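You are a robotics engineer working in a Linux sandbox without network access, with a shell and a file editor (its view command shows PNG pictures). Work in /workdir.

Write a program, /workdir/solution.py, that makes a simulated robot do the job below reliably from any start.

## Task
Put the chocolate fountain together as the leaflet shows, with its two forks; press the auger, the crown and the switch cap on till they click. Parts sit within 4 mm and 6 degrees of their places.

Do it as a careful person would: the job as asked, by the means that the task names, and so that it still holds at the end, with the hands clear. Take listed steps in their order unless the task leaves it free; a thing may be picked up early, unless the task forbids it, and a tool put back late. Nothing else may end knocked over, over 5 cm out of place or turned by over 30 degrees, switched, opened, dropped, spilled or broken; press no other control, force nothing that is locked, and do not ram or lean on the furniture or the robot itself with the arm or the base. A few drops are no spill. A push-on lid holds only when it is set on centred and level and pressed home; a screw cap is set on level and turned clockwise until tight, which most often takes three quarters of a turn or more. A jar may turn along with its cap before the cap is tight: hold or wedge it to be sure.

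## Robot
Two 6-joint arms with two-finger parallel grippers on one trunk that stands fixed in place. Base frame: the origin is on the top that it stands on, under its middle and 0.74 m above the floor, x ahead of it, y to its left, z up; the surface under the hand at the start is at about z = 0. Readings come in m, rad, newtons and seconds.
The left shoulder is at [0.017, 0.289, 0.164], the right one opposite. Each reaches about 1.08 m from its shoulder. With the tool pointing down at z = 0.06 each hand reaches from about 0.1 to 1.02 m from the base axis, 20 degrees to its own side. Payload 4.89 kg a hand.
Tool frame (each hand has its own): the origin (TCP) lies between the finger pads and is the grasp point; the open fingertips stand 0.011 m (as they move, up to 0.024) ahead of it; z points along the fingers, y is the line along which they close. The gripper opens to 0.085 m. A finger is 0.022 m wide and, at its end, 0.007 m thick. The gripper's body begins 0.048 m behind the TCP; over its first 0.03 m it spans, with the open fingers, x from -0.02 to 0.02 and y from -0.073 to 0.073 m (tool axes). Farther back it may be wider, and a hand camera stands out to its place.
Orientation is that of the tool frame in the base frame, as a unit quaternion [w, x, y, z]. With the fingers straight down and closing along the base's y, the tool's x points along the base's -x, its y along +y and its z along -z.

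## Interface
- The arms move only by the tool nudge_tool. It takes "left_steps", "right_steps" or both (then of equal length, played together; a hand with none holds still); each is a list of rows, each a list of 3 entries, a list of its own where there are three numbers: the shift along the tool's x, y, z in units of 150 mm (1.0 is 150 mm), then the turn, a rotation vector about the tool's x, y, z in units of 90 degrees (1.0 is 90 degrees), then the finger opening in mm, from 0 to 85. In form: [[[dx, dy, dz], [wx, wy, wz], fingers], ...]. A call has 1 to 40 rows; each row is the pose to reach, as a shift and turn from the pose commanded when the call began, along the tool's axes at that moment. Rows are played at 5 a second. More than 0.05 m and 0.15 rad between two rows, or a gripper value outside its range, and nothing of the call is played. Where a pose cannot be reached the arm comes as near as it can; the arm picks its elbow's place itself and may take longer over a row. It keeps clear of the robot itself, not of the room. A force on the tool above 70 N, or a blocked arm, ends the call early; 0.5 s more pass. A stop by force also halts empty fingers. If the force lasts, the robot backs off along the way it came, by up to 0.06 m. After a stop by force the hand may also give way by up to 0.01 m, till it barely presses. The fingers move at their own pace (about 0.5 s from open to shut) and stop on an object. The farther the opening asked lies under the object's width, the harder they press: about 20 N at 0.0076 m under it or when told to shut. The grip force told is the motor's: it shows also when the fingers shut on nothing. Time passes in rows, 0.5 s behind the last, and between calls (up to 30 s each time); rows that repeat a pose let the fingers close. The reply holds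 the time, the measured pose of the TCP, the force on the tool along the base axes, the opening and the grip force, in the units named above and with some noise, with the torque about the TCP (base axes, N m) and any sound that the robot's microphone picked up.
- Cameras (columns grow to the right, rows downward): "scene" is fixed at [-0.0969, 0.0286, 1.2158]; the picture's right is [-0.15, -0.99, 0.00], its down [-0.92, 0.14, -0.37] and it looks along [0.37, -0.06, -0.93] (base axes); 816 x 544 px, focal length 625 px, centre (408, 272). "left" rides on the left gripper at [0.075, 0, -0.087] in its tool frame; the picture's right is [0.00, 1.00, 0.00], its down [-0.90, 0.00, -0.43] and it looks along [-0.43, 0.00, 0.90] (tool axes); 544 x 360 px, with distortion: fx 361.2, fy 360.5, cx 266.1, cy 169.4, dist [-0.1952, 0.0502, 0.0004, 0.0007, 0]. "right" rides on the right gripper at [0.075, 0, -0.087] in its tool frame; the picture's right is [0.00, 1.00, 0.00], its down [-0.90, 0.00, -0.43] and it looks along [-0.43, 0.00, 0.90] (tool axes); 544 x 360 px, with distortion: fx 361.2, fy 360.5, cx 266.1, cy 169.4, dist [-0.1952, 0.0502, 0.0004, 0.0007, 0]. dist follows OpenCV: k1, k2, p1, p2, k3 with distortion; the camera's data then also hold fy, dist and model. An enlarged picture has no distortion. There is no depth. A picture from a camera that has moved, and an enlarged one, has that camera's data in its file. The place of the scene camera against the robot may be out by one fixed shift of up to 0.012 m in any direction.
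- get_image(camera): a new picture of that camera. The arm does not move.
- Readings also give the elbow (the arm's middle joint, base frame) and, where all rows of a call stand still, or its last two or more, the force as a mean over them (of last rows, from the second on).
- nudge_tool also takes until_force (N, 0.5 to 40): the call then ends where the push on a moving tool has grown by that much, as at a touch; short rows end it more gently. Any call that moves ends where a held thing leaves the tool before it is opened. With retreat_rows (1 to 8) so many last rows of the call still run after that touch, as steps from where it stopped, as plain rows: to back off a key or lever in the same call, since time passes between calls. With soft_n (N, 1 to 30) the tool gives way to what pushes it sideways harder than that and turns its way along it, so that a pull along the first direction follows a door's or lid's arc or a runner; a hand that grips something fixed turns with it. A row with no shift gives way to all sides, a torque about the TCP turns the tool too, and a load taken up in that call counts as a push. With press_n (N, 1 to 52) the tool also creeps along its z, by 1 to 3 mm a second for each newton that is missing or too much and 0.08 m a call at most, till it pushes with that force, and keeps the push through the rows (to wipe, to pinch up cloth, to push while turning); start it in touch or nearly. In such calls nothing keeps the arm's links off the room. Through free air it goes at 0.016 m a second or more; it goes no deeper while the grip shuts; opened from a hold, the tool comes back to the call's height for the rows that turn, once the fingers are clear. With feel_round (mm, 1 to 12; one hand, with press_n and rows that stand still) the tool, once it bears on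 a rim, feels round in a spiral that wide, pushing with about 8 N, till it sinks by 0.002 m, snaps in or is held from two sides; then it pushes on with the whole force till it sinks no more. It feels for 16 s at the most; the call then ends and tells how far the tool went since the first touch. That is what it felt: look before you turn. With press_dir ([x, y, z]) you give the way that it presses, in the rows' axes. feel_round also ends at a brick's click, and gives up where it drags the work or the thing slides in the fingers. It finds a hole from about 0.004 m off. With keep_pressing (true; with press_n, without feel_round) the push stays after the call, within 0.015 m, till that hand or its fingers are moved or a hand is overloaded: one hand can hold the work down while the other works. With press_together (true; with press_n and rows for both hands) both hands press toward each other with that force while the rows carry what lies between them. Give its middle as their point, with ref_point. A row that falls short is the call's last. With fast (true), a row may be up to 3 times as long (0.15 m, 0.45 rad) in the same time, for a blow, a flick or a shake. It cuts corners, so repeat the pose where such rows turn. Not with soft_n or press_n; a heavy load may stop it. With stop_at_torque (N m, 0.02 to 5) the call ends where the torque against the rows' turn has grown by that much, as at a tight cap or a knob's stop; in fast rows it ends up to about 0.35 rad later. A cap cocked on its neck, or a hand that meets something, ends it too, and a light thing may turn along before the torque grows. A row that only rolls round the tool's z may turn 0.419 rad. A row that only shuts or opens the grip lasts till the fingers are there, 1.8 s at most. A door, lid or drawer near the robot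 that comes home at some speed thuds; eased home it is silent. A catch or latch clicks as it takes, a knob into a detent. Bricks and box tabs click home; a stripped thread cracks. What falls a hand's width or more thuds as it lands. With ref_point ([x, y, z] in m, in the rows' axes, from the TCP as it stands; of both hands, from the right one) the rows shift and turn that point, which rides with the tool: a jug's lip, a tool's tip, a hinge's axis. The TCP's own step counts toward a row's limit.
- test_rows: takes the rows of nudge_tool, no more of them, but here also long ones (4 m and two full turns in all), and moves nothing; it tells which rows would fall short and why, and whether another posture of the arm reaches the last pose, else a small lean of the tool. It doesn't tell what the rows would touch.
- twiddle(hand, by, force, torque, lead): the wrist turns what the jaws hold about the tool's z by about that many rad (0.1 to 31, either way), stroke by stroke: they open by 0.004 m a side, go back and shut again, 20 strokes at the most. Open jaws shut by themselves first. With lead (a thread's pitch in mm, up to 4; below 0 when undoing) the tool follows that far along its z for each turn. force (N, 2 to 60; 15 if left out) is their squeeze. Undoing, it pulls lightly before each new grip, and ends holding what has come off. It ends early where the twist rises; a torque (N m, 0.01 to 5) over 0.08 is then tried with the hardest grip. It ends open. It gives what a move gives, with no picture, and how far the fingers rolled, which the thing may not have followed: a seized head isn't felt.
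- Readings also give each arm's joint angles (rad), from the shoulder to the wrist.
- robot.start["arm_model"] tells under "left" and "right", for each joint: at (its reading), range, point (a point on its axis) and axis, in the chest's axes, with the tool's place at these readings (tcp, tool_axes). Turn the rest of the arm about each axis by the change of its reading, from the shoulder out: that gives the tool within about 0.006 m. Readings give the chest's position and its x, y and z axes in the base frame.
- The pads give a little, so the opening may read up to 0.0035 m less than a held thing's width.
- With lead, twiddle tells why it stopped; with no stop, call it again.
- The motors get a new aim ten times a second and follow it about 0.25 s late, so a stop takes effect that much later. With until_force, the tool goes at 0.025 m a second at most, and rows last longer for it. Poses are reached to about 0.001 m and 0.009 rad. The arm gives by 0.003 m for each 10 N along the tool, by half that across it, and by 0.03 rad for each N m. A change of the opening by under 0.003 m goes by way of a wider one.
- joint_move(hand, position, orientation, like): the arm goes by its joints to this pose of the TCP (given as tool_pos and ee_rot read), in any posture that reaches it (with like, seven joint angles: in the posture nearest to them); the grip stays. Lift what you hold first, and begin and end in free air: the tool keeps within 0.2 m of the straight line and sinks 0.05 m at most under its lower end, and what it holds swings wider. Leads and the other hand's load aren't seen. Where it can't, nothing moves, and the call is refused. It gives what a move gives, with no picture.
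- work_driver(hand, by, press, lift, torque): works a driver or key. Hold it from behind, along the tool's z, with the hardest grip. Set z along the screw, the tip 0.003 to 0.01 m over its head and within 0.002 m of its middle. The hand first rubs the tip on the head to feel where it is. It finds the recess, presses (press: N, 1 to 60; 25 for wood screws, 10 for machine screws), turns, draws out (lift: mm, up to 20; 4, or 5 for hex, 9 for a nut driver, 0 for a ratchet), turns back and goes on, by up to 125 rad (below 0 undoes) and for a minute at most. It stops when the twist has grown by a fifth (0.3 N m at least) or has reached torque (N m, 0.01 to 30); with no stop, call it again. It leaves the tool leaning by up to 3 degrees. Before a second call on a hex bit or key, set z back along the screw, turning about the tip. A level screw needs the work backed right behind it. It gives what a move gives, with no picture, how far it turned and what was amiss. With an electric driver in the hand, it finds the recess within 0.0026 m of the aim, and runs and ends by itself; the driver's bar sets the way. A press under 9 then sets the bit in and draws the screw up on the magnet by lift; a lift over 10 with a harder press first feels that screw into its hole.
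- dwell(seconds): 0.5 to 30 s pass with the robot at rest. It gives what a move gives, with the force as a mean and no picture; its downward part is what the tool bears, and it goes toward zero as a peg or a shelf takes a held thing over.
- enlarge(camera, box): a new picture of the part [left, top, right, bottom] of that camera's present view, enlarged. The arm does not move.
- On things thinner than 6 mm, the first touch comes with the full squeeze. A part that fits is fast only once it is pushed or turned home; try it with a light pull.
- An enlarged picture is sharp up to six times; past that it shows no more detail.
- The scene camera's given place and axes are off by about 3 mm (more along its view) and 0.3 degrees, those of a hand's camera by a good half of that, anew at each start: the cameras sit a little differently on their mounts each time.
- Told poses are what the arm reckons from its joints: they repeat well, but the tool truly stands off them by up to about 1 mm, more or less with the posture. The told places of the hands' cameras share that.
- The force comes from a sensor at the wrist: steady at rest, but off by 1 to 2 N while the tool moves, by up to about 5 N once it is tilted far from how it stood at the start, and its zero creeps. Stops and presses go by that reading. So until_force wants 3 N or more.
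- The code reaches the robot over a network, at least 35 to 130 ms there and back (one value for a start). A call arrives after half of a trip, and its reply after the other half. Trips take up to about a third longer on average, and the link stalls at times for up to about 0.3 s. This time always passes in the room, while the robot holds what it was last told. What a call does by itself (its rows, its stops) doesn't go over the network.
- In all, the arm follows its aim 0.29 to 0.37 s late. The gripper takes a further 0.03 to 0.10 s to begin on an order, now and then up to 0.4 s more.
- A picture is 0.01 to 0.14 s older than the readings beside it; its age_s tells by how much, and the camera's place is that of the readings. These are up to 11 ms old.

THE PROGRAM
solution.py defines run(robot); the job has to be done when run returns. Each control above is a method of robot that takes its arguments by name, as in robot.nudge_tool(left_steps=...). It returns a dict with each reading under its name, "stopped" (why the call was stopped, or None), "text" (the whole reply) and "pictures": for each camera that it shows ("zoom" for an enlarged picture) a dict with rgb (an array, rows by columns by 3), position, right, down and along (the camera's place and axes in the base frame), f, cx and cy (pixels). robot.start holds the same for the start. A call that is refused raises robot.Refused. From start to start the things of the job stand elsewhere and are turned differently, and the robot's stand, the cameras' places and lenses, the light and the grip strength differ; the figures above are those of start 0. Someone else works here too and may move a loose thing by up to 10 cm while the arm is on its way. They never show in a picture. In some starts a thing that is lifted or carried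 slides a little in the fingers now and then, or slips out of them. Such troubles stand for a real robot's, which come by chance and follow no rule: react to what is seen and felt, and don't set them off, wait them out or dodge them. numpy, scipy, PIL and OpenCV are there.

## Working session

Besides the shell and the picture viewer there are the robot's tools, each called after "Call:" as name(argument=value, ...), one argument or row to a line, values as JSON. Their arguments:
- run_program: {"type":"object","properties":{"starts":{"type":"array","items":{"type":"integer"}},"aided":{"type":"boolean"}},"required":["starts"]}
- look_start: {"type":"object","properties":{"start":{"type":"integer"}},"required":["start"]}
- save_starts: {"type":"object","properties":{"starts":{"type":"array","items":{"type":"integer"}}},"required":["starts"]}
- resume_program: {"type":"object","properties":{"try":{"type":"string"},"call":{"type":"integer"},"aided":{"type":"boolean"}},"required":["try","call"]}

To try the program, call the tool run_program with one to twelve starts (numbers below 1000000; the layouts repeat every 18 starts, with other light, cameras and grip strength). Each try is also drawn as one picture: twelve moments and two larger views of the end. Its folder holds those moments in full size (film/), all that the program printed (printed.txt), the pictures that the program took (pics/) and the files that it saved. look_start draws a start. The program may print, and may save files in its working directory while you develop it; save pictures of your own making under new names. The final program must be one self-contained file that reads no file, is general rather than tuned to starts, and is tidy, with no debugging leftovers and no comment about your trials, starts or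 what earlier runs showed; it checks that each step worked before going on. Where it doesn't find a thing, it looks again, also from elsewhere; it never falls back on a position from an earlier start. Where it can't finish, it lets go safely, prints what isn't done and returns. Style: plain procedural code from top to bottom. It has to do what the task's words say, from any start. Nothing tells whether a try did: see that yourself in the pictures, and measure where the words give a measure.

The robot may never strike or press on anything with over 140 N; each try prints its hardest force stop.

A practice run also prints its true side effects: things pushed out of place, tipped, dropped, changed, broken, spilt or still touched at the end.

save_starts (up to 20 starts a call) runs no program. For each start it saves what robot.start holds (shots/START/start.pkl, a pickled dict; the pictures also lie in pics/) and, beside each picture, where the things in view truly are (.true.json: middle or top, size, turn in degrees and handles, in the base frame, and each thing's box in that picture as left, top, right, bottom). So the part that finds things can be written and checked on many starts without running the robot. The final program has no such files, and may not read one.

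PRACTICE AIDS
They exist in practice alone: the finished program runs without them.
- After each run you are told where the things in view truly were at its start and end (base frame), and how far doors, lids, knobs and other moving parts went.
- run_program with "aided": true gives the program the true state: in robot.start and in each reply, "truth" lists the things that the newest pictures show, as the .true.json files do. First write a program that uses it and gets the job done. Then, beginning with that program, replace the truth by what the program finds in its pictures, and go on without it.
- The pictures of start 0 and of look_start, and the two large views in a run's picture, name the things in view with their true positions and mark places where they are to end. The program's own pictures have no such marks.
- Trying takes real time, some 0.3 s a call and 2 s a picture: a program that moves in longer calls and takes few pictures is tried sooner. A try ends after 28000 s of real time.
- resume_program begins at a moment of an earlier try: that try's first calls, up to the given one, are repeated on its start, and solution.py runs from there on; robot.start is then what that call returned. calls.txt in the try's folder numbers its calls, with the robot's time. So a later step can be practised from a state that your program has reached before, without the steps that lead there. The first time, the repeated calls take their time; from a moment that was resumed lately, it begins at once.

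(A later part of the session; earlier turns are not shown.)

```bash
cd /workdir; cat src/50_find.py src/60_look.py
```

```text
# ---------------------------------------------------------------------------
# Finding things
# ---------------------------------------------------------------------------

# The parts in the order of search, with the rating from which an upright one is believed.
SURE = {"basin": 0.5, "large tier": 0.55, "middle tier": 0.55, "small tier": 0.55, "green fork": 0.3,
        "yellow fork": 0.3, "auger": 0.36, "tower": 0.36, "crown": 0.52, "cap": 0.45}
LEADS = {}      # name: rated poses where it may be


def axes_at(lean, count):
    bearings = np.arange(count) * 2 * np.pi / count
    lean = np.radians(lean)
    return np.c_[np.sin(lean) * np.cos(bearings), np.sin(lean) * np.sin(bearings), np.full(count, np.cos(lean))]


@lru_cache(None)
def steady_leans(name):
    """The leans at which a part rests on level ground, in degrees."""
    corners = PROFILES[PIECES[name][0][0]][:, :2] / MM
    hull = cv2.convexHull(np.float32(np.r_[corners, corners * [-1, 1]]))[:, 0]
    sides = np.roll(hull, -1, 0) - hull
    side = max((side for side in sides if side[1] > 5), key=np.linalg.norm)
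    return 0, round(np.degrees(np.arctan2(side[1], side[0]))), 180


def resting_ways(name):
    """The ways in which a part may stand or lie, as (lean in degrees, bearings to try), the upright ones first."""
    lying = steady_leans(name)[1]
    if height(name) > 0.1:
        return [(0, 1)], [(lying, 32)] + [(180, 1)] * (name == "tower")
    if radius(name) > 0.03:
        return [(0, 1), (13, 6)], [(30, 10), (lying, 10), (160, 6), (180, 1)]
    return [(0, 1)], [(30, 8), (55, 10), (lying, 14), (118, 12), (150, 8), (180, 1)]


def past_edge(points):
    """How far points are outside the board's edge; negative over the board."""
    return (abs((points - WORLD["board"][0]) @ WORLD["board"][1])[..., :2] - BOARD_HALF).max(-1)


def likelihood(name, pose):
    """A weight on a pose's rating: things mostly stand upright, and lean oddly only at the board's edge."""
    odd = np.abs(lean_of(pose) - np.array(steady_leans(name))).min() > 8
    at_edge = abs(past_edge(middle(name, pose))) < half_size(name) + 0.01
    return 1.0 if lean_of(pose) < 8 else 0.93 if not odd else 0.85 if at_edge else 0.75


def resting_height(name, lean):
    """How high a part's middle is over what it rests on."""
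    r, z = PROFILES[PIECES[name][0][0]][:, :2].T
    return np.max(r * np.sin(np.radians(lean)) - (z - height(name) / 2) * np.cos(np.radians(lean)))


def resting_poses(name, spots, axis):
    """Poses of a part with this axis that rests on the table or the board, its middle over the spots."""
    level = BOARD_TOP * (past_edge(spots) < 0) + resting_height(name, degrees_between(axis, UP))
    return (spots * [1, 1, 0] + level[:, None] * UP - axis * height(name) / 2,
            np.broadcast_to(frame_along(axis), (len(spots), 3, 3)))


def rested(name, pose):
    """The pose at the steady lean that it nearly has, and on the table or the board if it nearly touches."""
    axis, centre = pose[1][:, 2], middle(name, pose)
    for lean in steady_leans(name):
        levels = resting_height(name, lean) + np.array([0, BOARD_TOP])
        level = levels[np.argmin(abs(centre[2] - levels))]
        if abs(degrees_between(axis, UP) - lean) < (3 if height(name) > 0.1 else 6) and abs(centre[2] - level) < 0.006:
            if "fork" not in name:
                axis = unit(axis * [1, 1, 0]) * np.sin(np.radians(lean)) + np.cos(np.radians(lean)) * UP
            return centre * [1, 1, 0] + level * UP - axis * height(name) / 2, frame_along(axis)
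    sunk = gap_to({ground: WORLD[ground] for ground in ("table", "board")}, placed(part_balls(name), pose))[0]
    return pose[0] - np.clip(sunk + MM, -0.004, 0) * UP, pose[1]


def coloured(name, points, views, size):
    """Whether the pictures show the part's colour within some size of these points."""
    votes, looks = np.zeros((2, len(points)))
    for view in views:
        columns, rows, depths = project(view, points)
        seen = in_sight(view, columns, rows, depths)
        if seen.any():
            span = 1 + 2 * int(min(size * view["f"] / np.median(depths[seen]), 60))
            spread = cv2.dilate(cv2.blur(colour_map(view, COLOURS[name]), (3, 3)), np.ones((span, span), np.uint8))
            votes, looks = votes + seen * sample(spread, columns, rows), looks + seen
    return votes > 0.55 * looks + 0.01


def wood_round(name, points, views):
    """Whether the pictures show bare wood all round a part with its middle at these points, from 0 to 1."""
    ring = np.float32(points[:, None] + axes_at(90, 12) * (half_size(name) + 0.022))
    votes, looks = np.full((2, len(points)), 0.5)
    for view in views:
        columns, rows, depths = project(view, ring)
        seen = in_sight(view, columns, rows, depths)
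        votes, looks = votes + (seen * sample(colour_map(view, "wood"), columns, rows)).sum(1), looks + seen.sum(1)
    return np.minimum(votes / looks / 0.85, 1) ** 2


def best_apart(name, poses, ratings, count, per_place):
    """The best few poses that differ from one another, with no more than some at any one place."""
    chosen, centres = [], pivot_of(name, poses)
    for k in np.argsort(-ratings):
        apart = np.linalg.norm(centres[chosen] - centres[k], axis=1)
        turned = np.abs(poses[1][chosen] - poses[1][k]).max((1, 2))
        if np.all((apart > 0.012) | (turned > 0.5)) and np.sum(apart < 0.04) < per_place:
            chosen.append(k)
        if len(chosen) == count:
            break
    return [picked(poses, k) for k in chosen]


def candidates(name, spots, ways, views):
    """Rated poses of a part whose middle is over one of the spots, the best first."""
    others = world_without(name, "table", "board", holder_of(name))
    tries, weights = [], []
    for lean, count in ways:
        centres = middle(name, resting_poses(name, spots, axes_at(lean, 1)[0]))
        centres = centres[coloured(name, centres, views, 0.5 * radius(name))]
        for other, pose in others.items():
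            centres = centres[distance_to(other, pose, centres) > 0.004]
        on_wood = wood_round(name, centres, views)
        centres, on_wood = centres[on_wood > 0.5], on_wood[on_wood > 0.5]
        for axis in axes_at(lean, count):
            tries.append(resting_poses(name, centres, axis))
            weights.append(on_wood)
    poses, weights = joined(*tries), np.concatenate(weights)
    if len(weights) > 5000:
        better = np.argsort(-weights * rate(name, poses, views, 3 * MM, every=3))[:5000]
        poses, weights = picked(poses, better), weights[better]
    found = []
    for pose in best_apart(name, poses, weights * rate(name, poses, views, 3 * MM), 3 + 2 * len(ways), 1 + len(ways)):
        level = abs(pose[1][2, 2]) > 0.999
        freedom = slack([3 * MM, 3 * MM, 1.5 * MM]) if level else slack(3 * MM, 3 if height(name) > 0.1 else 8, 4)
        pose, rating = climb(name, pose, views, freedom, [3 * MM, 1.5 * MM, 1 * MM])
        if gap_to(others, placed(part_balls(name), pose))[0] > -0.006:
            found.append((rating * likelihood(name, pose) * wood_round(name, middle(name, pose)[None], views)[0], pose))
    return sorted(found, key=lambda entry: -entry[0])


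def find_flat(name, spots, yaws, views):
    """Finds a thing that can only be shifted and turned on the level."""
    poses = np.repeat(spots, len(yaws), 0), np.tile(yawed(yaws), (len(spots), 1, 1))
    tries = best_apart(name, poses, rate(name, poses, views, 6 * MM, every=2), 4, 4)
    return max((climb(name, pose, views, slack([5 * MM, 5 * MM, 0], spin=1.5), [3 * MM, 1.5 * MM]) for pose in tries),
               key=lambda entry: entry[1])


def find_board(views):
    """The board is the oblong of redder wood under the base."""
    spots = near_spots(WORLD["base"][0], 0.05, 0.002)
    axes = WORLD["base"][1]
    edges = straight_outline("board")
    points, outward = edges[:, :3] @ axes.T, np.cross(UP, edges[:, 3:6]) @ axes.T
    steps, looks = np.zeros((2, len(spots)))
    for view in views:
        hue = np.where(colour_map(view, "wood") > 0.5, view["log"] @ np.float32([-0.7, 1, -0.3]), np.nan)
        for span in (0.003, 0.007):
            inner, outer = (project(view, np.float32(spots[:, None] + points + side * span * outward)) for side in (-1, 1))
            step = sample(hue, *outer[:2]) - sample(hue, *inner[:2])
            seen = in_sight(view, *inner) & in_sight(view, *outer) & np.isfinite(step)
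            steps, looks = steps + np.where(seen, np.clip(step, -0.05, 0.05), 0).sum(1), looks + seen.sum(1)
    return spots[np.argmax(steps / (looks + 1))], axes


def find_room(views):
    """Finds the base, the leaflet, the two walls and the board."""
    spots = grid(np.arange(0.1, 0.6, 0.006), np.arange(-0.35, 0.35, 0.006), BOARD_TOP)
    spots = spots[coloured("motor", spots + 0.058 * UP, views, 0.02)]
    if not len(spots):
        return False
    hub = find_flat("motor", spots, np.zeros(1), views)[0][0]
    WORLD["base"], rating = find_flat("base", hub[None], np.arange(0, 360, 2.0), views)
    spots = grid(np.arange(0.1, 0.35, 0.008), np.arange(-0.25, 0.25, 0.016)) + hub * [1, 1, 0]
    WORLD["leaflet"] = find_flat("leaflet", spots, np.arange(-8, 9, 2.0), views)[0]
    views = unexplained(views, {name: WORLD[name] for name in ("base", "leaflet")})
    for name, spots in (("back wall", grid(WORLD["leaflet"][0][0] + np.arange(0.16, 0.35, 0.004), hub[1:2])),
                        ("side wall", grid(hub[:1], np.arange(0.48, 0.85, 0.004)))):
        WORLD[name] = find_flat(name, spots, np.arange(-4, 5, 2.0), views)[0]
    WORLD["board"] = find_board(views)
    return rating > 0.2


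def search(name, views, ways, spots=None):
    """Rated poses of a part in what the known things leave of the pictures."""
    spots = grid(np.arange(-0.1, 0.8, 0.005), np.arange(-0.7, 0.72, 0.005)) if spots is None else spots
    return candidates(name, spots, ways, unexplained(views, world_without(name, holder_of(name))))


def note(name, pose):
    """Records where a part rests; a fork that stands does so in its holder."""
    WORLD[name] = rested(name, pose)
    if "fork" in name and lean_of(pose) < 8 and distance_to("base", WORLD["base"], pose[0]) > 0.005:
        WORLD[holder_of(name)] = middle(name, pose) * [1, 1, 0] + BOARD_TOP * UP, EYE


def find_parts(names, views):
    """Finds the parts that stand upright, then those that don't."""
    for name in names:
        WORLD.pop(name, None)
    for name in names:
        LEADS[name] = search(name, views, resting_ways(name)[0])
        if LEADS[name] and LEADS[name][0][0] > SURE[name]:
            note(name, LEADS[name][0][1])
    for name in names:
        if name not in WORLD:
            LEADS[name] = search(name, views, sum(resting_ways(name), []))
            if LEADS[name]:
                note(name, LEADS[name][0][1])


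# ---------------------------------------------------------------------------
# Looking
# ---------------------------------------------------------------------------

LENS = {}       # hand: its camera's focal lengths, centre and distortion
CALIBRATED = []
MOUNTED = []    # the parts that are on the fountain

# Where the left camera stands, what it looks at and its heading; the right one mirrors that.
SURVEY = [((0.36, 0.08, 0.54), (0.50, 0.08, 0), 0), ((0.36, 0.34, 0.54), (0.50, 0.42, 0), 0),
          ((0.30, 0.28, 0.54), (0.22, 0.36, 0), -20), ((0.24, 0.08, 0.54), (0.14, 0.12, 0), -30)]


def aimed(eyes, target, headings):
    """Tool poses that point the hand's camera at a target."""
    along = unit(target - eyes)
    right = unit(np.cross(yawed(headings)[..., 0], along))
    axes = np.stack([right, np.cross(along, right), along], -1) @ CAMERA_AXES
    return eyes - axes @ CAMERA_AT, axes


def whole_view(robot, hand):
    return view_from(hand, robot.get_image(camera=hand)["pictures"][hand])


def extent(name, pose):
    """Points that span a thing."""
    return pose[0] + np.concatenate([part_balls(piece)[:, :3] + offset for piece, offset in PIECES[name]]) @ pose[1].T


def close_up(robot, hand, points, margin):
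    """An enlarged picture of some points and a margin round them."""
    place, axes = tool_now(hand)
    columns, rows, depths = project(dict(LENS[hand], hand=hand, position=place - BIAS[hand] + axes @ CAMERA_AT,
                                         axes=CAMERA_AXES @ axes.T), points)
    pixels, size = np.c_[columns, rows], np.array([544, 360])
    low, high = np.clip(pixels.min(0), 0, size), np.clip(pixels.max(0), 0, size)
    half = np.clip((high - low) / 2 + margin * LENS[hand]["f"] / np.median(depths), [45, 30], size / 2)
    centre = np.clip((low + high) / 2, half, size - half)
    frame = np.r_[centre - half, centre + half].round().astype(int).tolist()
    return view_from(hand, robot.enlarge(camera=hand, box=frame)["pictures"]["zoom"])


def effort(hand, joints):
    """How far the arm has to turn to get to these joint angles."""
    return np.abs(joints - joints_now(hand)) @ [1.0, 1.0, 1.0, 0.6, 0.6, 0.35]


def viewpoints(hand, target, size, distance, things):
    """Joint angles that give the camera a clear view of a point, and the directions from there to the camera."""
    directions = np.concatenate([axes_at(lean, count) for lean, count in ((0, 1), (12, 6), (24, 12), (36, 12))])
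    ring = target + axes_at(80, 6) * size
    directions = directions[[unobstructed(ring, target + distance * way, things).mean() > 0.8 for way in directions]]
    headings = np.tile(np.arange(0, 360, 30), len(directions))
    directions = np.repeat(directions, 12, 0)
    joints = solve_joints(hand, aimed(target + distance * directions, target, headings))
    solved = np.isfinite(joints).all(1)
    joints, directions = joints[solved], directions[solved]
    if not len(joints):
        return joints, directions
    links = np.concatenate([arm_balls(hand, joints),
                            np.repeat(arm_balls(OTHER[hand], joints_now(OTHER[hand]))[:, :6], len(joints), 0)], 1)
    along = np.clip(np.sum((links[..., :3] - target) * directions[:, None], -1), 0, distance - 0.08)
    aside = np.linalg.norm(links[..., :3] - target - along[..., None] * directions[:, None], axis=-1) - links[..., 3]
    good = ((aside - size * (1 - along / distance)).min(1) > 0) & (arm_gap(hand, joints) > 0.03)
    good &= gap_to(WORLD, placed(hand_balls(WIDE_OPEN), tool_poses(hand, joints))) > 0.03
    return joints[good], directions[good]


def stations(robot, hand, name, count, distance, rolling=0.0):
    """Takes the camera to several places round a thing, pausing at each."""
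    target = middle(name, WORLD[name])
    things = world_without(name, "table", "board", holder_of(name))
    options = [viewpoints(hand, target, radius(name), reach, things) for reach in (distance, distance + 0.07)]
    joints, directions = (np.concatenate(column) for column in zip(*options))
    if not len(joints):
        return
    merits = -0.5 * (np.arange(len(joints)) >= len(options[0][0])) - abs(degrees_between(directions, UP) - 24) / 40
    sideways = tool_poses(hand, joints)[1][..., 1]
    for _ in range(count + 4):
        best = np.argmax(merits - 0.5 * effort(hand, joints))
        if count == 0 or merits[best] < -50:
            return
        if travel(robot, hand, joints[best]):
            merits += np.minimum(degrees_between(directions, directions[best]), 40) / 12
            merits += rolling * np.minimum(degrees_between(sideways, sideways[best]), 100) / 100
            count -= 1
            yield
        merits[np.abs(joints - joints[best]).max(1) < 0.3] = -99


def park(robot, hand):
    """Folds an arm out of the way, unless it is already."""
    places = parking_places(hand)
    if effort(hand, places).min() > 0.1:
        any(travel(robot, hand, place) for place in places[:4])


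def survey(robot, shift=NOWHERE):
    """Pictures of the whole table, from both hands."""
    views = []
    for hand in SIDE:
        if hand not in HELD:
            mirror = np.array([1, -SIDE[hand], 1])
            set_fingers(robot, hand, WIDE_OPEN)
            for eye, target, heading in SURVEY:
                joints = solve_joints(hand, aimed((eye + shift) * mirror, target * mirror, heading * mirror[1]))[0]
                if np.isfinite(joints).all():
                    travel(robot, hand, joints)
                views.append(whole_view(robot, hand))
            park(robot, hand)
    return views


def fit_mount(hand, views):
    """Fits a camera's mount to its views of the base; gives the base's pose and the fit's quality."""
    base, freedom = WORLD["base"], slack([4 * MM, 4 * MM, 1 * MM], spin=1)
    gains, misses = [], []
    for view in views:
        seen = climb("base", base, [view], slack(4 * MM, spin=0.7), [3 * MM, 1.5 * MM, 0.7 * MM])[0]
        seen, quality = fit("base", seen, [view], slack(1.5 * MM, spin=0.4))
        points = np.repeat([SWITCH_AT + 0.013 * UP, 0.07 * UP, -SWITCH_AT + 0.06 * UP], 2, 0)
        points, moved = base[0] + points @ base[1].T, seen[0] + points @ seen[1].T
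        normals = unit(np.cross(np.tile(view["axes"][:2], (3, 1)), points - camera(view)[0]))
        weight = quality ** 2 / (0.2 * MM)
        gains.append(weight * np.c_[np.c_[normals, np.cross(points - base[0], normals)] @ freedom,
                                    mount_gains(view, points, normals)])
        misses.append(weight * np.sum((moved - points) * normals, 1))
    gains, misses = np.concatenate(gains), np.concatenate(misses)
    solution = np.linalg.solve(gains.T @ gains + np.eye(12), gains.T @ misses)
    MOUNT[hand] = solution[6:] * MOUNT_SLACK
    return fit("base", nudged(base, freedom @ solution[:6], base[0]), views, freedom, base[0], calibrate=hand)


def calibrate(robot, hand):
    """Measures the camera's mount, and makes this arm agree with the other on where the base is."""
    views = [close_up(robot, hand, extent("base", WORLD["base"]), 0.01)
             for _ in stations(robot, hand, "base", 5, 0.26, rolling=2.5)]
    base, quality = fit_mount(hand, views) if len(views) > 2 else (None, 0.0)
    if quality < 0.3:
        MOUNT[hand] = np.zeros(6)
        return
    if not CALIBRATED:
        WORLD["base"] = base[0] * [1, 1, 0] + BOARD_TOP * UP, base[1]
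    BIAS[hand] = WORLD["base"][0] - base[0]
    CALIBRATED.append(hand)


def refine(name, pose, views, shift):
    """The best fit near a pose, with its rating and the share of its outline that lies on edges."""
    lean = 2.5 if height(name) > 0.1 else 7
    for freedom in (slack(shift, lean, 0, pose[1]), slack(1.5 * MM, lean / 2, 0, pose[1])):
        pose, rating = climb(name, pose, views, freedom, [2 * MM, 1 * MM, 0.5 * MM])
    pose, quality = fit(name, pose, views, slack(1.5 * MM, lean / 2, 0, pose[1]))
    return (pose[0], frame_along(pose[1][:, 2])), rate(name, picked(pose, None), views, 0.7 * MM)[0], quality


def flipped(name, pose):
    """The pose end for end, tipped so that the part rests as it would."""
    axis = pose[1][:, 2] * [-1, -1, 1]
    return middle(name, pose) - axis * height(name) / 2, frame_along(axis)


def identify(name, views):
    """The pose that explains close pictures of a part best, with its rating and quality."""
    def worth(entry):
        return (entry[1] + entry[2]) * likelihood(name, entry[0])

    found = search(name, views, sum(resting_ways(name), []), near_spots(middle(name, WORLD[name]), 0.018, 0.003))
    fits = [refine(name, pose, views, 2.5 * MM) for pose in [WORLD[name]] + [pose for _, pose in found[:4]]]
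    best = max(fits, key=worth)
    if lean_of(best[0]) > 60:
        best = max(best, refine(name, flipped(name, best[0]), views, 4 * MM), key=worth)
    return best


def examine(robot, hand, name):
    """Looks closely where a part is thought to be, twice as long if it doesn't stand; gives the pictures if it is there."""
    places, views = stations(robot, hand, name, 4, 0.2 + half_size(name) / 2), []
    for _ in range(2):
        views += [close_up(robot, hand, extent(name, WORLD[name]), 0.018) for _ in islice(places, 2)]
        if not views:
            return None
        pose, rating, quality = identify(name, views)
        if rating < 0.5 * SURE[name] or quality < 0.3:
            return None
        note(name, pose)
        if lean_of(pose) < 20:
            break
    return views


def look_round(robot, hand, name):
    """Looks for a part in the wider neighbourhood of where it was."""
    spots = near_spots(middle(name, WORLD[name]), 0.2, 0.005)
    views = [whole_view(robot, hand) for _ in stations(robot, hand, name, 3, 0.38)]
    LEADS[name] = search(name, views, sum(resting_ways(name), []), spots)


def loose_parts():
    return [name for name in SURE if name not in MOUNTED and name not in dict(HELD.values())]


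def find_base_again(robot, hand):
    """Measures where the base is now, and moves what is mounted on it along."""
    views = [whole_view(robot, hand) for _ in stations(robot, hand, "base", 3, 0.36)]
    old = WORLD["base"]
    spots = near_spots(old[0], 0.11, 0.005) + BOARD_TOP * UP
    yaws = np.degrees(np.arctan2(old[1][1, 0], old[1][0, 0])) + np.arange(-30, 31, 3.0)
    if views:
        new, quality = fit("base", find_flat("base", spots, yaws, views)[0], views, slack([2 * MM, 2 * MM, 0], spin=0.5))
        if quality > 0.25:
            for name in ["base"] + MOUNTED:
                WORLD[name] = compose(new, compose(invert(old), WORLD[name]))
```

```bash
cd /workdir; cat src/70_grasp.py src/80_work.py; cat dev/t2.py; cat dev/tr.py
```

```text
# ---------------------------------------------------------------------------
# Choosing grasps
# ---------------------------------------------------------------------------

# The bands that the pads may hold, as (radius, from height, to height) in mm.
BANDS = {"cap": [(13, 0, 14.7)], "basin": [(26.4, 4, 28.5)], "auger": [(4, 104, 125)],
         "tower": [(14.5, 100, 130), (17, 71, 100), (19.5, 42, 71)], "large tier": [(24.1, 18.3, 32)],
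         "middle tier": [(21.7, 18.3, 32)], "small tier": [(19.2, 18.3, 32)], "crown": [(25, 22, 23)],
         "green fork": [(6, 84, 118)], "yellow fork": [(6, 84, 118)]}
BEST_TILT = {"basin": 20, "large tier": 40, "middle tier": 30, "small tier": 30}
SPARE = 0.012       # how much wider than a part the fingers open
SPINS = yawed(np.arange(0, 360, 10))
GROUND = ("table", "board", "base")
SHUNNED = []        # tool poses at which a grasp has failed


@lru_cache(None)
def grasps(name):
    """Ways to hold a part, the best first: their merits, widths and the tool's poses in the part's frame."""
    found = []
    for band, (r, low, high) in enumerate(np.array(BANDS[name]) * MM):
        tip, touch = tip_reach(2 * r), np.linspace(low, high, 15)[:, None] * UP
        aims = np.array([(x * MM, 0, tip - depth * MM) for x in range(-8, 9, 2) for depth in range(2, 24, 2)])
        for tilt in range(-130, 131, 10):
            axes = TOOL_DOWN @ turn([0, np.radians(tilt), 0])
            places = (low + high) / 2 * UP - aims @ axes.T
            x, _, z = ((touch - places[:, None]) @ axes).transpose(2, 0, 1)
            inside = np.minimum(0.011 - abs(x), np.minimum(tip - z, z - tip + 0.035))
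            balls = placed(hand_balls(round(2 * r + 0.005, 3)), (places, np.broadcast_to(axes, (len(places), 3, 3))))
            gaps = gap_to({name: (NOWHERE, EYE)}, balls)
            merits = (np.minimum((inside > MM).mean(1) * (high - low), 0.022) / 0.012
                      + np.minimum(inside.max(1), 0.007) / 0.005 + aims[:, 2] / 0.1 - abs(aims[:, 0]) / 0.04
                      + np.minimum(gaps / 0.002 - 1.2, 0) - abs(tilt - BEST_TILT.get(name, 0)) / 60 - 0.3 * band)
            merits[(gaps < 1.4 * MM) | (inside.max(1) < 4 * MM)] = -np.inf
            chosen = {np.argmax(merits)}
            for lean in steady_leans(name)[:2]:
                upward = turn([0, np.radians(lean), 0])[:, 2] * [np.sign(tilt), 1, 1]
                lowest = ((balls[..., :3] - height(name) / 2 * UP) @ upward - balls[..., 3]).min(1) + resting_height(name, lean)
                chosen |= {np.argmax(np.where(lowest > need, merits, -np.inf)) for need in (2.5 * MM, 4 * MM, 7 * MM)
                           if np.any(lowest > need)}
            found += [(merits[k], 2 * r, places[k], axes) for k in chosen if np.isfinite(merits[k])]
    merits, widths, places, axes = (np.array(column) for column in zip(*sorted(found, key=lambda grasp: -grasp[0])))
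    return merits, widths, (places, axes)


def round_about(pose, tool):
    """The tool's poses for a grasp at every bearing round a part."""
    level = unit(np.cross(UP, pose[1][:, 2]) + 1e-9 * EYE[1])
    return compose((pose[0], np.stack([np.cross(level, pose[1][:, 2]), level, pose[1][:, 2]], -1) @ SPINS), tool)


def lifted(pose, rise):
    return pose[0] + rise * UP, pose[1]


def ease(hands, poses, width, things, rise):
    """For each hand, how well it can come straight down to each pose and leave again; -inf if it can't."""
    joints = np.array([[solve_joints(hand, lifted(poses, up)) for up in (0, rise)] for hand in hands])
    solved = np.isfinite(joints).all((1, 3))
    corners = hand_balls(round(width, 3))[::5]
    usable = solved.any(0) & ((poses[0][:, 2:] + poses[1][:, 2] @ corners[:, :3].T - corners[:, 3]).min(1) > 0)
    gaps = np.full(len(usable), 0.015)
    for up, opening in [(0, width)] + [(up, width + SPARE) for up in np.linspace(0, rise, 2 + int(rise / 0.025))]:
        balls = placed(hand_balls(round(opening, 3)), lifted(picked(poses, usable), up))
        gaps[usable] = np.minimum(gaps[usable], np.minimum(
            gap_to({name: things[name] for name in things if name not in GROUND}, balls, 0.015),
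            2 * gap_to({name: things[name] for name in things if name in GROUND}, balls, 0.008)))
        usable &= gaps > 0.003
    merits = np.full(solved.shape, -np.inf)
    for hand, angles, good, own_merits in zip(hands, joints, solved & usable, merits):
        if good.any():
            room = np.minimum(*(arm_gap(hand, level[good]) for level in angles))
            margin = np.minimum(angles - JOINT_LOW, JOINT_HIGH - angles)[:, good].min((0, 2))
            own_merits[good] = np.where(room > 0.018, np.log(gaps[good] / 0.015) + 1.5 * np.log(np.maximum(room, MM) / 0.05)
                                        + np.minimum(margin, 0.5) - 0.5 - 0.15 * abs(angles[0, good, 5]), -np.inf)
    for place, axes in SHUNNED:
        merits -= 2 * ((np.linalg.norm(poses[0] - place, axis=1) < 0.02) & (np.abs(poses[1] - axes).max((1, 2)) < 0.45))
    return merits


def access(name, pose, things, rise=0.06, wanted=True):
    """The ease of the wanted grasps on a part in some pose, by hand, grasp and bearing."""
    _, widths, tools = grasps(name)
    merits = np.full((len(SIDE), len(widths), len(SPINS)), -np.inf)
    for width in np.unique(widths):
        alike = np.flatnonzero((widths == width) & wanted)
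        for some in (alike[first:first + 20] for first in range(0, len(alike), 20)):
            poses = joined(*(round_about(pose, picked(tools, k)) for k in some))
            merits[:, some] = ease(SIDE, poses, width, things, rise).reshape(len(SIDE), len(some), -1)
    return merits


def best_plan(name, takes, goal, puts):
    """The best way to bring a part from where it is to a goal, given its access at both."""
    merits, widths, tools = grasps(name)
    totals = merits[:, None] + takes + puts.max(2, keepdims=True)
    hand, grasp, spin = np.unravel_index(np.argmax(totals), totals.shape)
    tool = picked(round_about(WORLD[name], picked(tools, grasp)), spin)
    return {"merit": totals.max(), "name": name, "hand": list(SIDE)[hand], "width": widths[grasp],
            "tool": compose(invert(WORLD[name]), tool), "goal": goal}


def free_spots(name, centre, things):
    """A few level places on or beside the board with plenty of room, the better and nearer ones first."""
    spots = grid(np.arange(-0.26, 0.25, 0.02), np.arange(-0.5, 0.51, 0.02), 0.03) @ WORLD["board"][1].T + WORLD["board"][0]
    spots = spots[abs(past_edge(spots)) > half_size(name) + 0.005]
    room = np.min([distance_to(other, pose, spots) for other, pose in things.items() if other not in ("table", "board")]
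                  + [np.linalg.norm((spots - foot)[:, :2], axis=1) - 0.13 for foot in ARM_FOOT.values()], 0)
    merits = np.where(room > half_size(name) + 0.012, np.minimum(room - half_size(name), 0.07), -np.inf)
    merits += 0.03 * (past_edge(spots) < 0) - 0.05 * np.linalg.norm(spots - centre, axis=1)
    for _ in range(6):
        best = np.argmax(merits)
        if np.isfinite(merits[best]):
            yield spots[best]
        merits[np.linalg.norm(spots - spots[best], axis=1) < 0.12] = -np.inf


def resting_goals(name, spot):
    """The poses in which a part can be left at a spot, the upright one first."""
    axes = np.r_[[UP], axes_at(steady_leans(name)[1], 8)][("fork" in name):]
    return [picked(resting_poses(name, spot[None], axis), 0) for axis in axes]


# ---------------------------------------------------------------------------
# Choosing the next move
# ---------------------------------------------------------------------------

# The leaflet's steps: what each part goes onto, where on the base, its foot's height over the board once it is
# seated, and the height of what it has to pass over.
STEPS = {"cap": ("switch", SWITCH_AT, 0.0165, 0.024),
         "basin": ("motor", NOWHERE, 0.058, 0.081),
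         "auger": ("motor", NOWHERE, 0.0705, 0.092),
         "tower": ("basin", NOWHERE, 0.062, 0.195),
         "large tier": ("tower", NOWHERE, 0.092, 0.195),
         "middle tier": ("tower", NOWHERE, 0.1215, 0.195),
         "small tier": ("tower", NOWHERE, 0.150, 0.195),
         "crown": ("tower", NOWHERE, 0.1845, 0.195),
         "green fork": ("sleeve", SLEEVE_AT["green fork"], 0.013, 0.063),
         "yellow fork": ("sleeve", SLEEVE_AT["yellow fork"], 0.013, 0.063)}
CLICKING = ("cap", "auger", "crown")
HOVER = 0.016
EASY = -1.2         # a plan of this merit is taken without looking for a better one
DETOUR = 0.7        # what it costs in merit to put a part down on the way


def target_of(name):
    """The pose of what a part goes onto."""
    onto, at, _, _ = STEPS[name]
    return WORLD[onto] if onto in MOUNTED else compose(WORLD["base"], (at, EYE))


def seat_of(name):
    return target_of(name)[0] * [1, 1, 0] + (BOARD_TOP + STEPS[name][2]) * UP, EYE


def hover_rise(name):
    return STEPS[name][3] + HOVER - STEPS[name][2]


def possible(merits):
    """Which grasps can be reached at all."""
    return np.isfinite(merits).any((0, 2))


def best_of(plans):
    return max(plans, key=lambda plan: plan["merit"], default={"merit": -np.inf})


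def straight_plan(name, things):
    """The best plan that takes a part to its seat; the less good grasps are tried only if need be."""
    for wanted in (np.arange(len(grasps(name)[0])) < 16, True):
        takes = access(name, WORLD[name], things, wanted=wanted)
        plan = best_plan(name, takes, None, access(name, seat_of(name), things, hover_rise(name), possible(takes)))
        if plan["merit"] > 0.5:
            break
    return plan


def shifting_plan(name, things):
    """The best plan that leaves a part at a free spot from where it can go straight to its seat."""
    takes, options = access(name, WORLD[name], things), []
    if possible(takes).any():
        at_seat = access(name, seat_of(name), things, hover_rise(name))
        for spot in free_spots(name, middle(name, WORLD[name]), things):
            for goal in resting_goals(name, spot):
                there = access(name, goal, things, wanted=possible(takes) | possible(at_seat))
                plan, onward = best_plan(name, takes, goal, there), best_plan(name, there, None, at_seat)["merit"]
                options.append(dict(plan, merit=0.8 * min(plan["merit"], onward) + 0.2 * max(plan["merit"], onward) - DETOUR))
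                if best_of(options)["merit"] > EASY + 0.5:
                    return best_of(options)
    return best_of(options)


def next_plan(name):
    """The plan to carry out now for a part: its goal is None if it leads to the seat.

    A part that can't go straight there is first put down in a better way, or a neighbour is moved aside."""
    options = [straight_plan(name, world_without(name))]
    if best_of(options)["merit"] < EASY:
        options.append(shifting_plan(name, world_without(name)))
    apart = {other: np.linalg.norm(middle(other, WORLD[other]) - middle(name, WORLD[name])) - half_size(other)
             for other in loose_parts() if other in world_without(name)}
    for other in sorted(apart, key=lambda other: apart[other] + ("fork" in other)):
        if best_of(options)["merit"] < EASY - 1.5 and apart[other] < 0.15:
            takes = access(name, WORLD[name], world_without(name, other))
            gain = best_plan(name, takes, None, takes)["merit"] - DETOUR
            if gain > best_of(options)["merit"] + 1:
                plan = shifting_plan(other, world_without(other))
                options.append(dict(plan, merit=min(plan["merit"], gain)))
    return best_of(options) if np.isfinite(best_of(options)["merit"]) else None


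exec(open('/workdir/dev/off.py').read()); exec(open('/workdir/dev/tr.py').read())
def true_world(s):
    reset(); MOUNTED.clear(); T=full_truth(s); b=np.array(T['base']['centre'])*[1,1,0] if 'base' in T else np.array([0.333,0.04,0])
    WORLD.update({'base':(b+BOARD_TOP*UP,EYE),'board':(b+[0.02,0,0],EYE),'back wall':(b+[0.414,0,0],EYE),'side wall':(b+[0,0.604,0],EYE)})
    if 'leaflet' in T: WORLD['leaflet']=(np.array(T['leaflet']['centre'])*[1,1,0]-[0.096,0,0],yawed(T['leaflet']['yaw']+90))
    for n in SURE:
        t=T[n]; ax=UP
        if t['tilt']>5:
            a=np.radians(t['yaw']-90); l=np.radians(t['tilt'])
            if t['tilt']<60:
                d=(np.array(t['centre'])-WORLD['board'][0])[:2]; k=np.argmax(abs(d)-BOARD_HALF); a=np.arctan2(*(np.sign(d)*np.eye(2)[k])[::-1])
            ax=np.array([np.sin(l)*np.cos(a),np.sin(l)*np.sin(a),np.cos(l)])
        note(n,(np.array(t['centre'])-ax*height(n)/2,frame_along(ax)))
    for h in SIDE: set_arm(h,np.array([0,-.55,1.75,1.2,1.57,0]))
    return T
def tilt_of(plan): A=plan['tool'][1]; return np.degrees(np.arctan2(np.hypot(*A[:2,2]),-A[2,2]))*np.sign(A[2,0] if abs(A[2,0])>1e-6 else 1)
def solve(n,verbose=True):
    out=''
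    for k in range(4):
        t=time.time(); plan=next_plan(n)
        if not plan: return out+'%s NONE(%.0fs)'%(n,time.time()-t),False
        o=plan['name']
        out+='%s %s %.1f t%.0f%s'%(o[:3]+o[-1],plan['hand'][0],plan['merit'],tilt_of(plan),'(%.0fs)'%(time.time()-t) if time.time()-t>5 else '')
        WORLD[o]=plan['goal'] or seat_of(n)
        if not plan['goal']: MOUNTED.append(n); return out,True
        out+=' ->%s l%.0f; '%((middle(o,plan['goal'])[:2]*1000).round().astype(int).tolist(),lean_of(plan['goal']))
    return out+'LOOP',False


if __name__=='__main__':
  for s in map(int,sys.argv[1:]):
    T=true_world(s); line='start %d: '%s; t=time.time()
    for n in STEPS:
        o,ok=solve(n); line+=o+' | '
        if not ok: WORLD[n]=seat_of(n); MOUNTED.append(n)
    print(line,'%.0fs'%(time.time()-t),flush=True)


EXTRA={(8,'cap'):(173,-66,9,0),(15,'cap'):(135,53,13,87),(17,'cap'):(176,-29,9,0),(10,'basin'):(331,386,32,0),(7,'large tier'):(262,-277,31,0),(12,'tower'):(374,270,80,0)}
def full_truth(s):
    T=truth(s)
    for (l,n),v in EXTRA.items():
        if l==s%18 and n not in T: T[n]=dict(centre=[a*MM for a in v[:3]],tilt=v[3],yaw=0)
    return T
SURVEYS=[f'011_start{s}' for s in (20,26,27,28,29,30,31,32,33,34,35,41)]+['010_start3','010_start7','009_start1']+[f'006_start{s}' for s in (0,4,5,6,9,10)]
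def survey_of(run):
    s=int(run.split('start')[1])
    if run.startswith('006'):
        reset(); views=[file_view(f) for f in sorted(glob.glob(f'runs/{run}/pics/*t.png'))[2:]]
    else: views=dump(run,1)['views']
    return s,views
```

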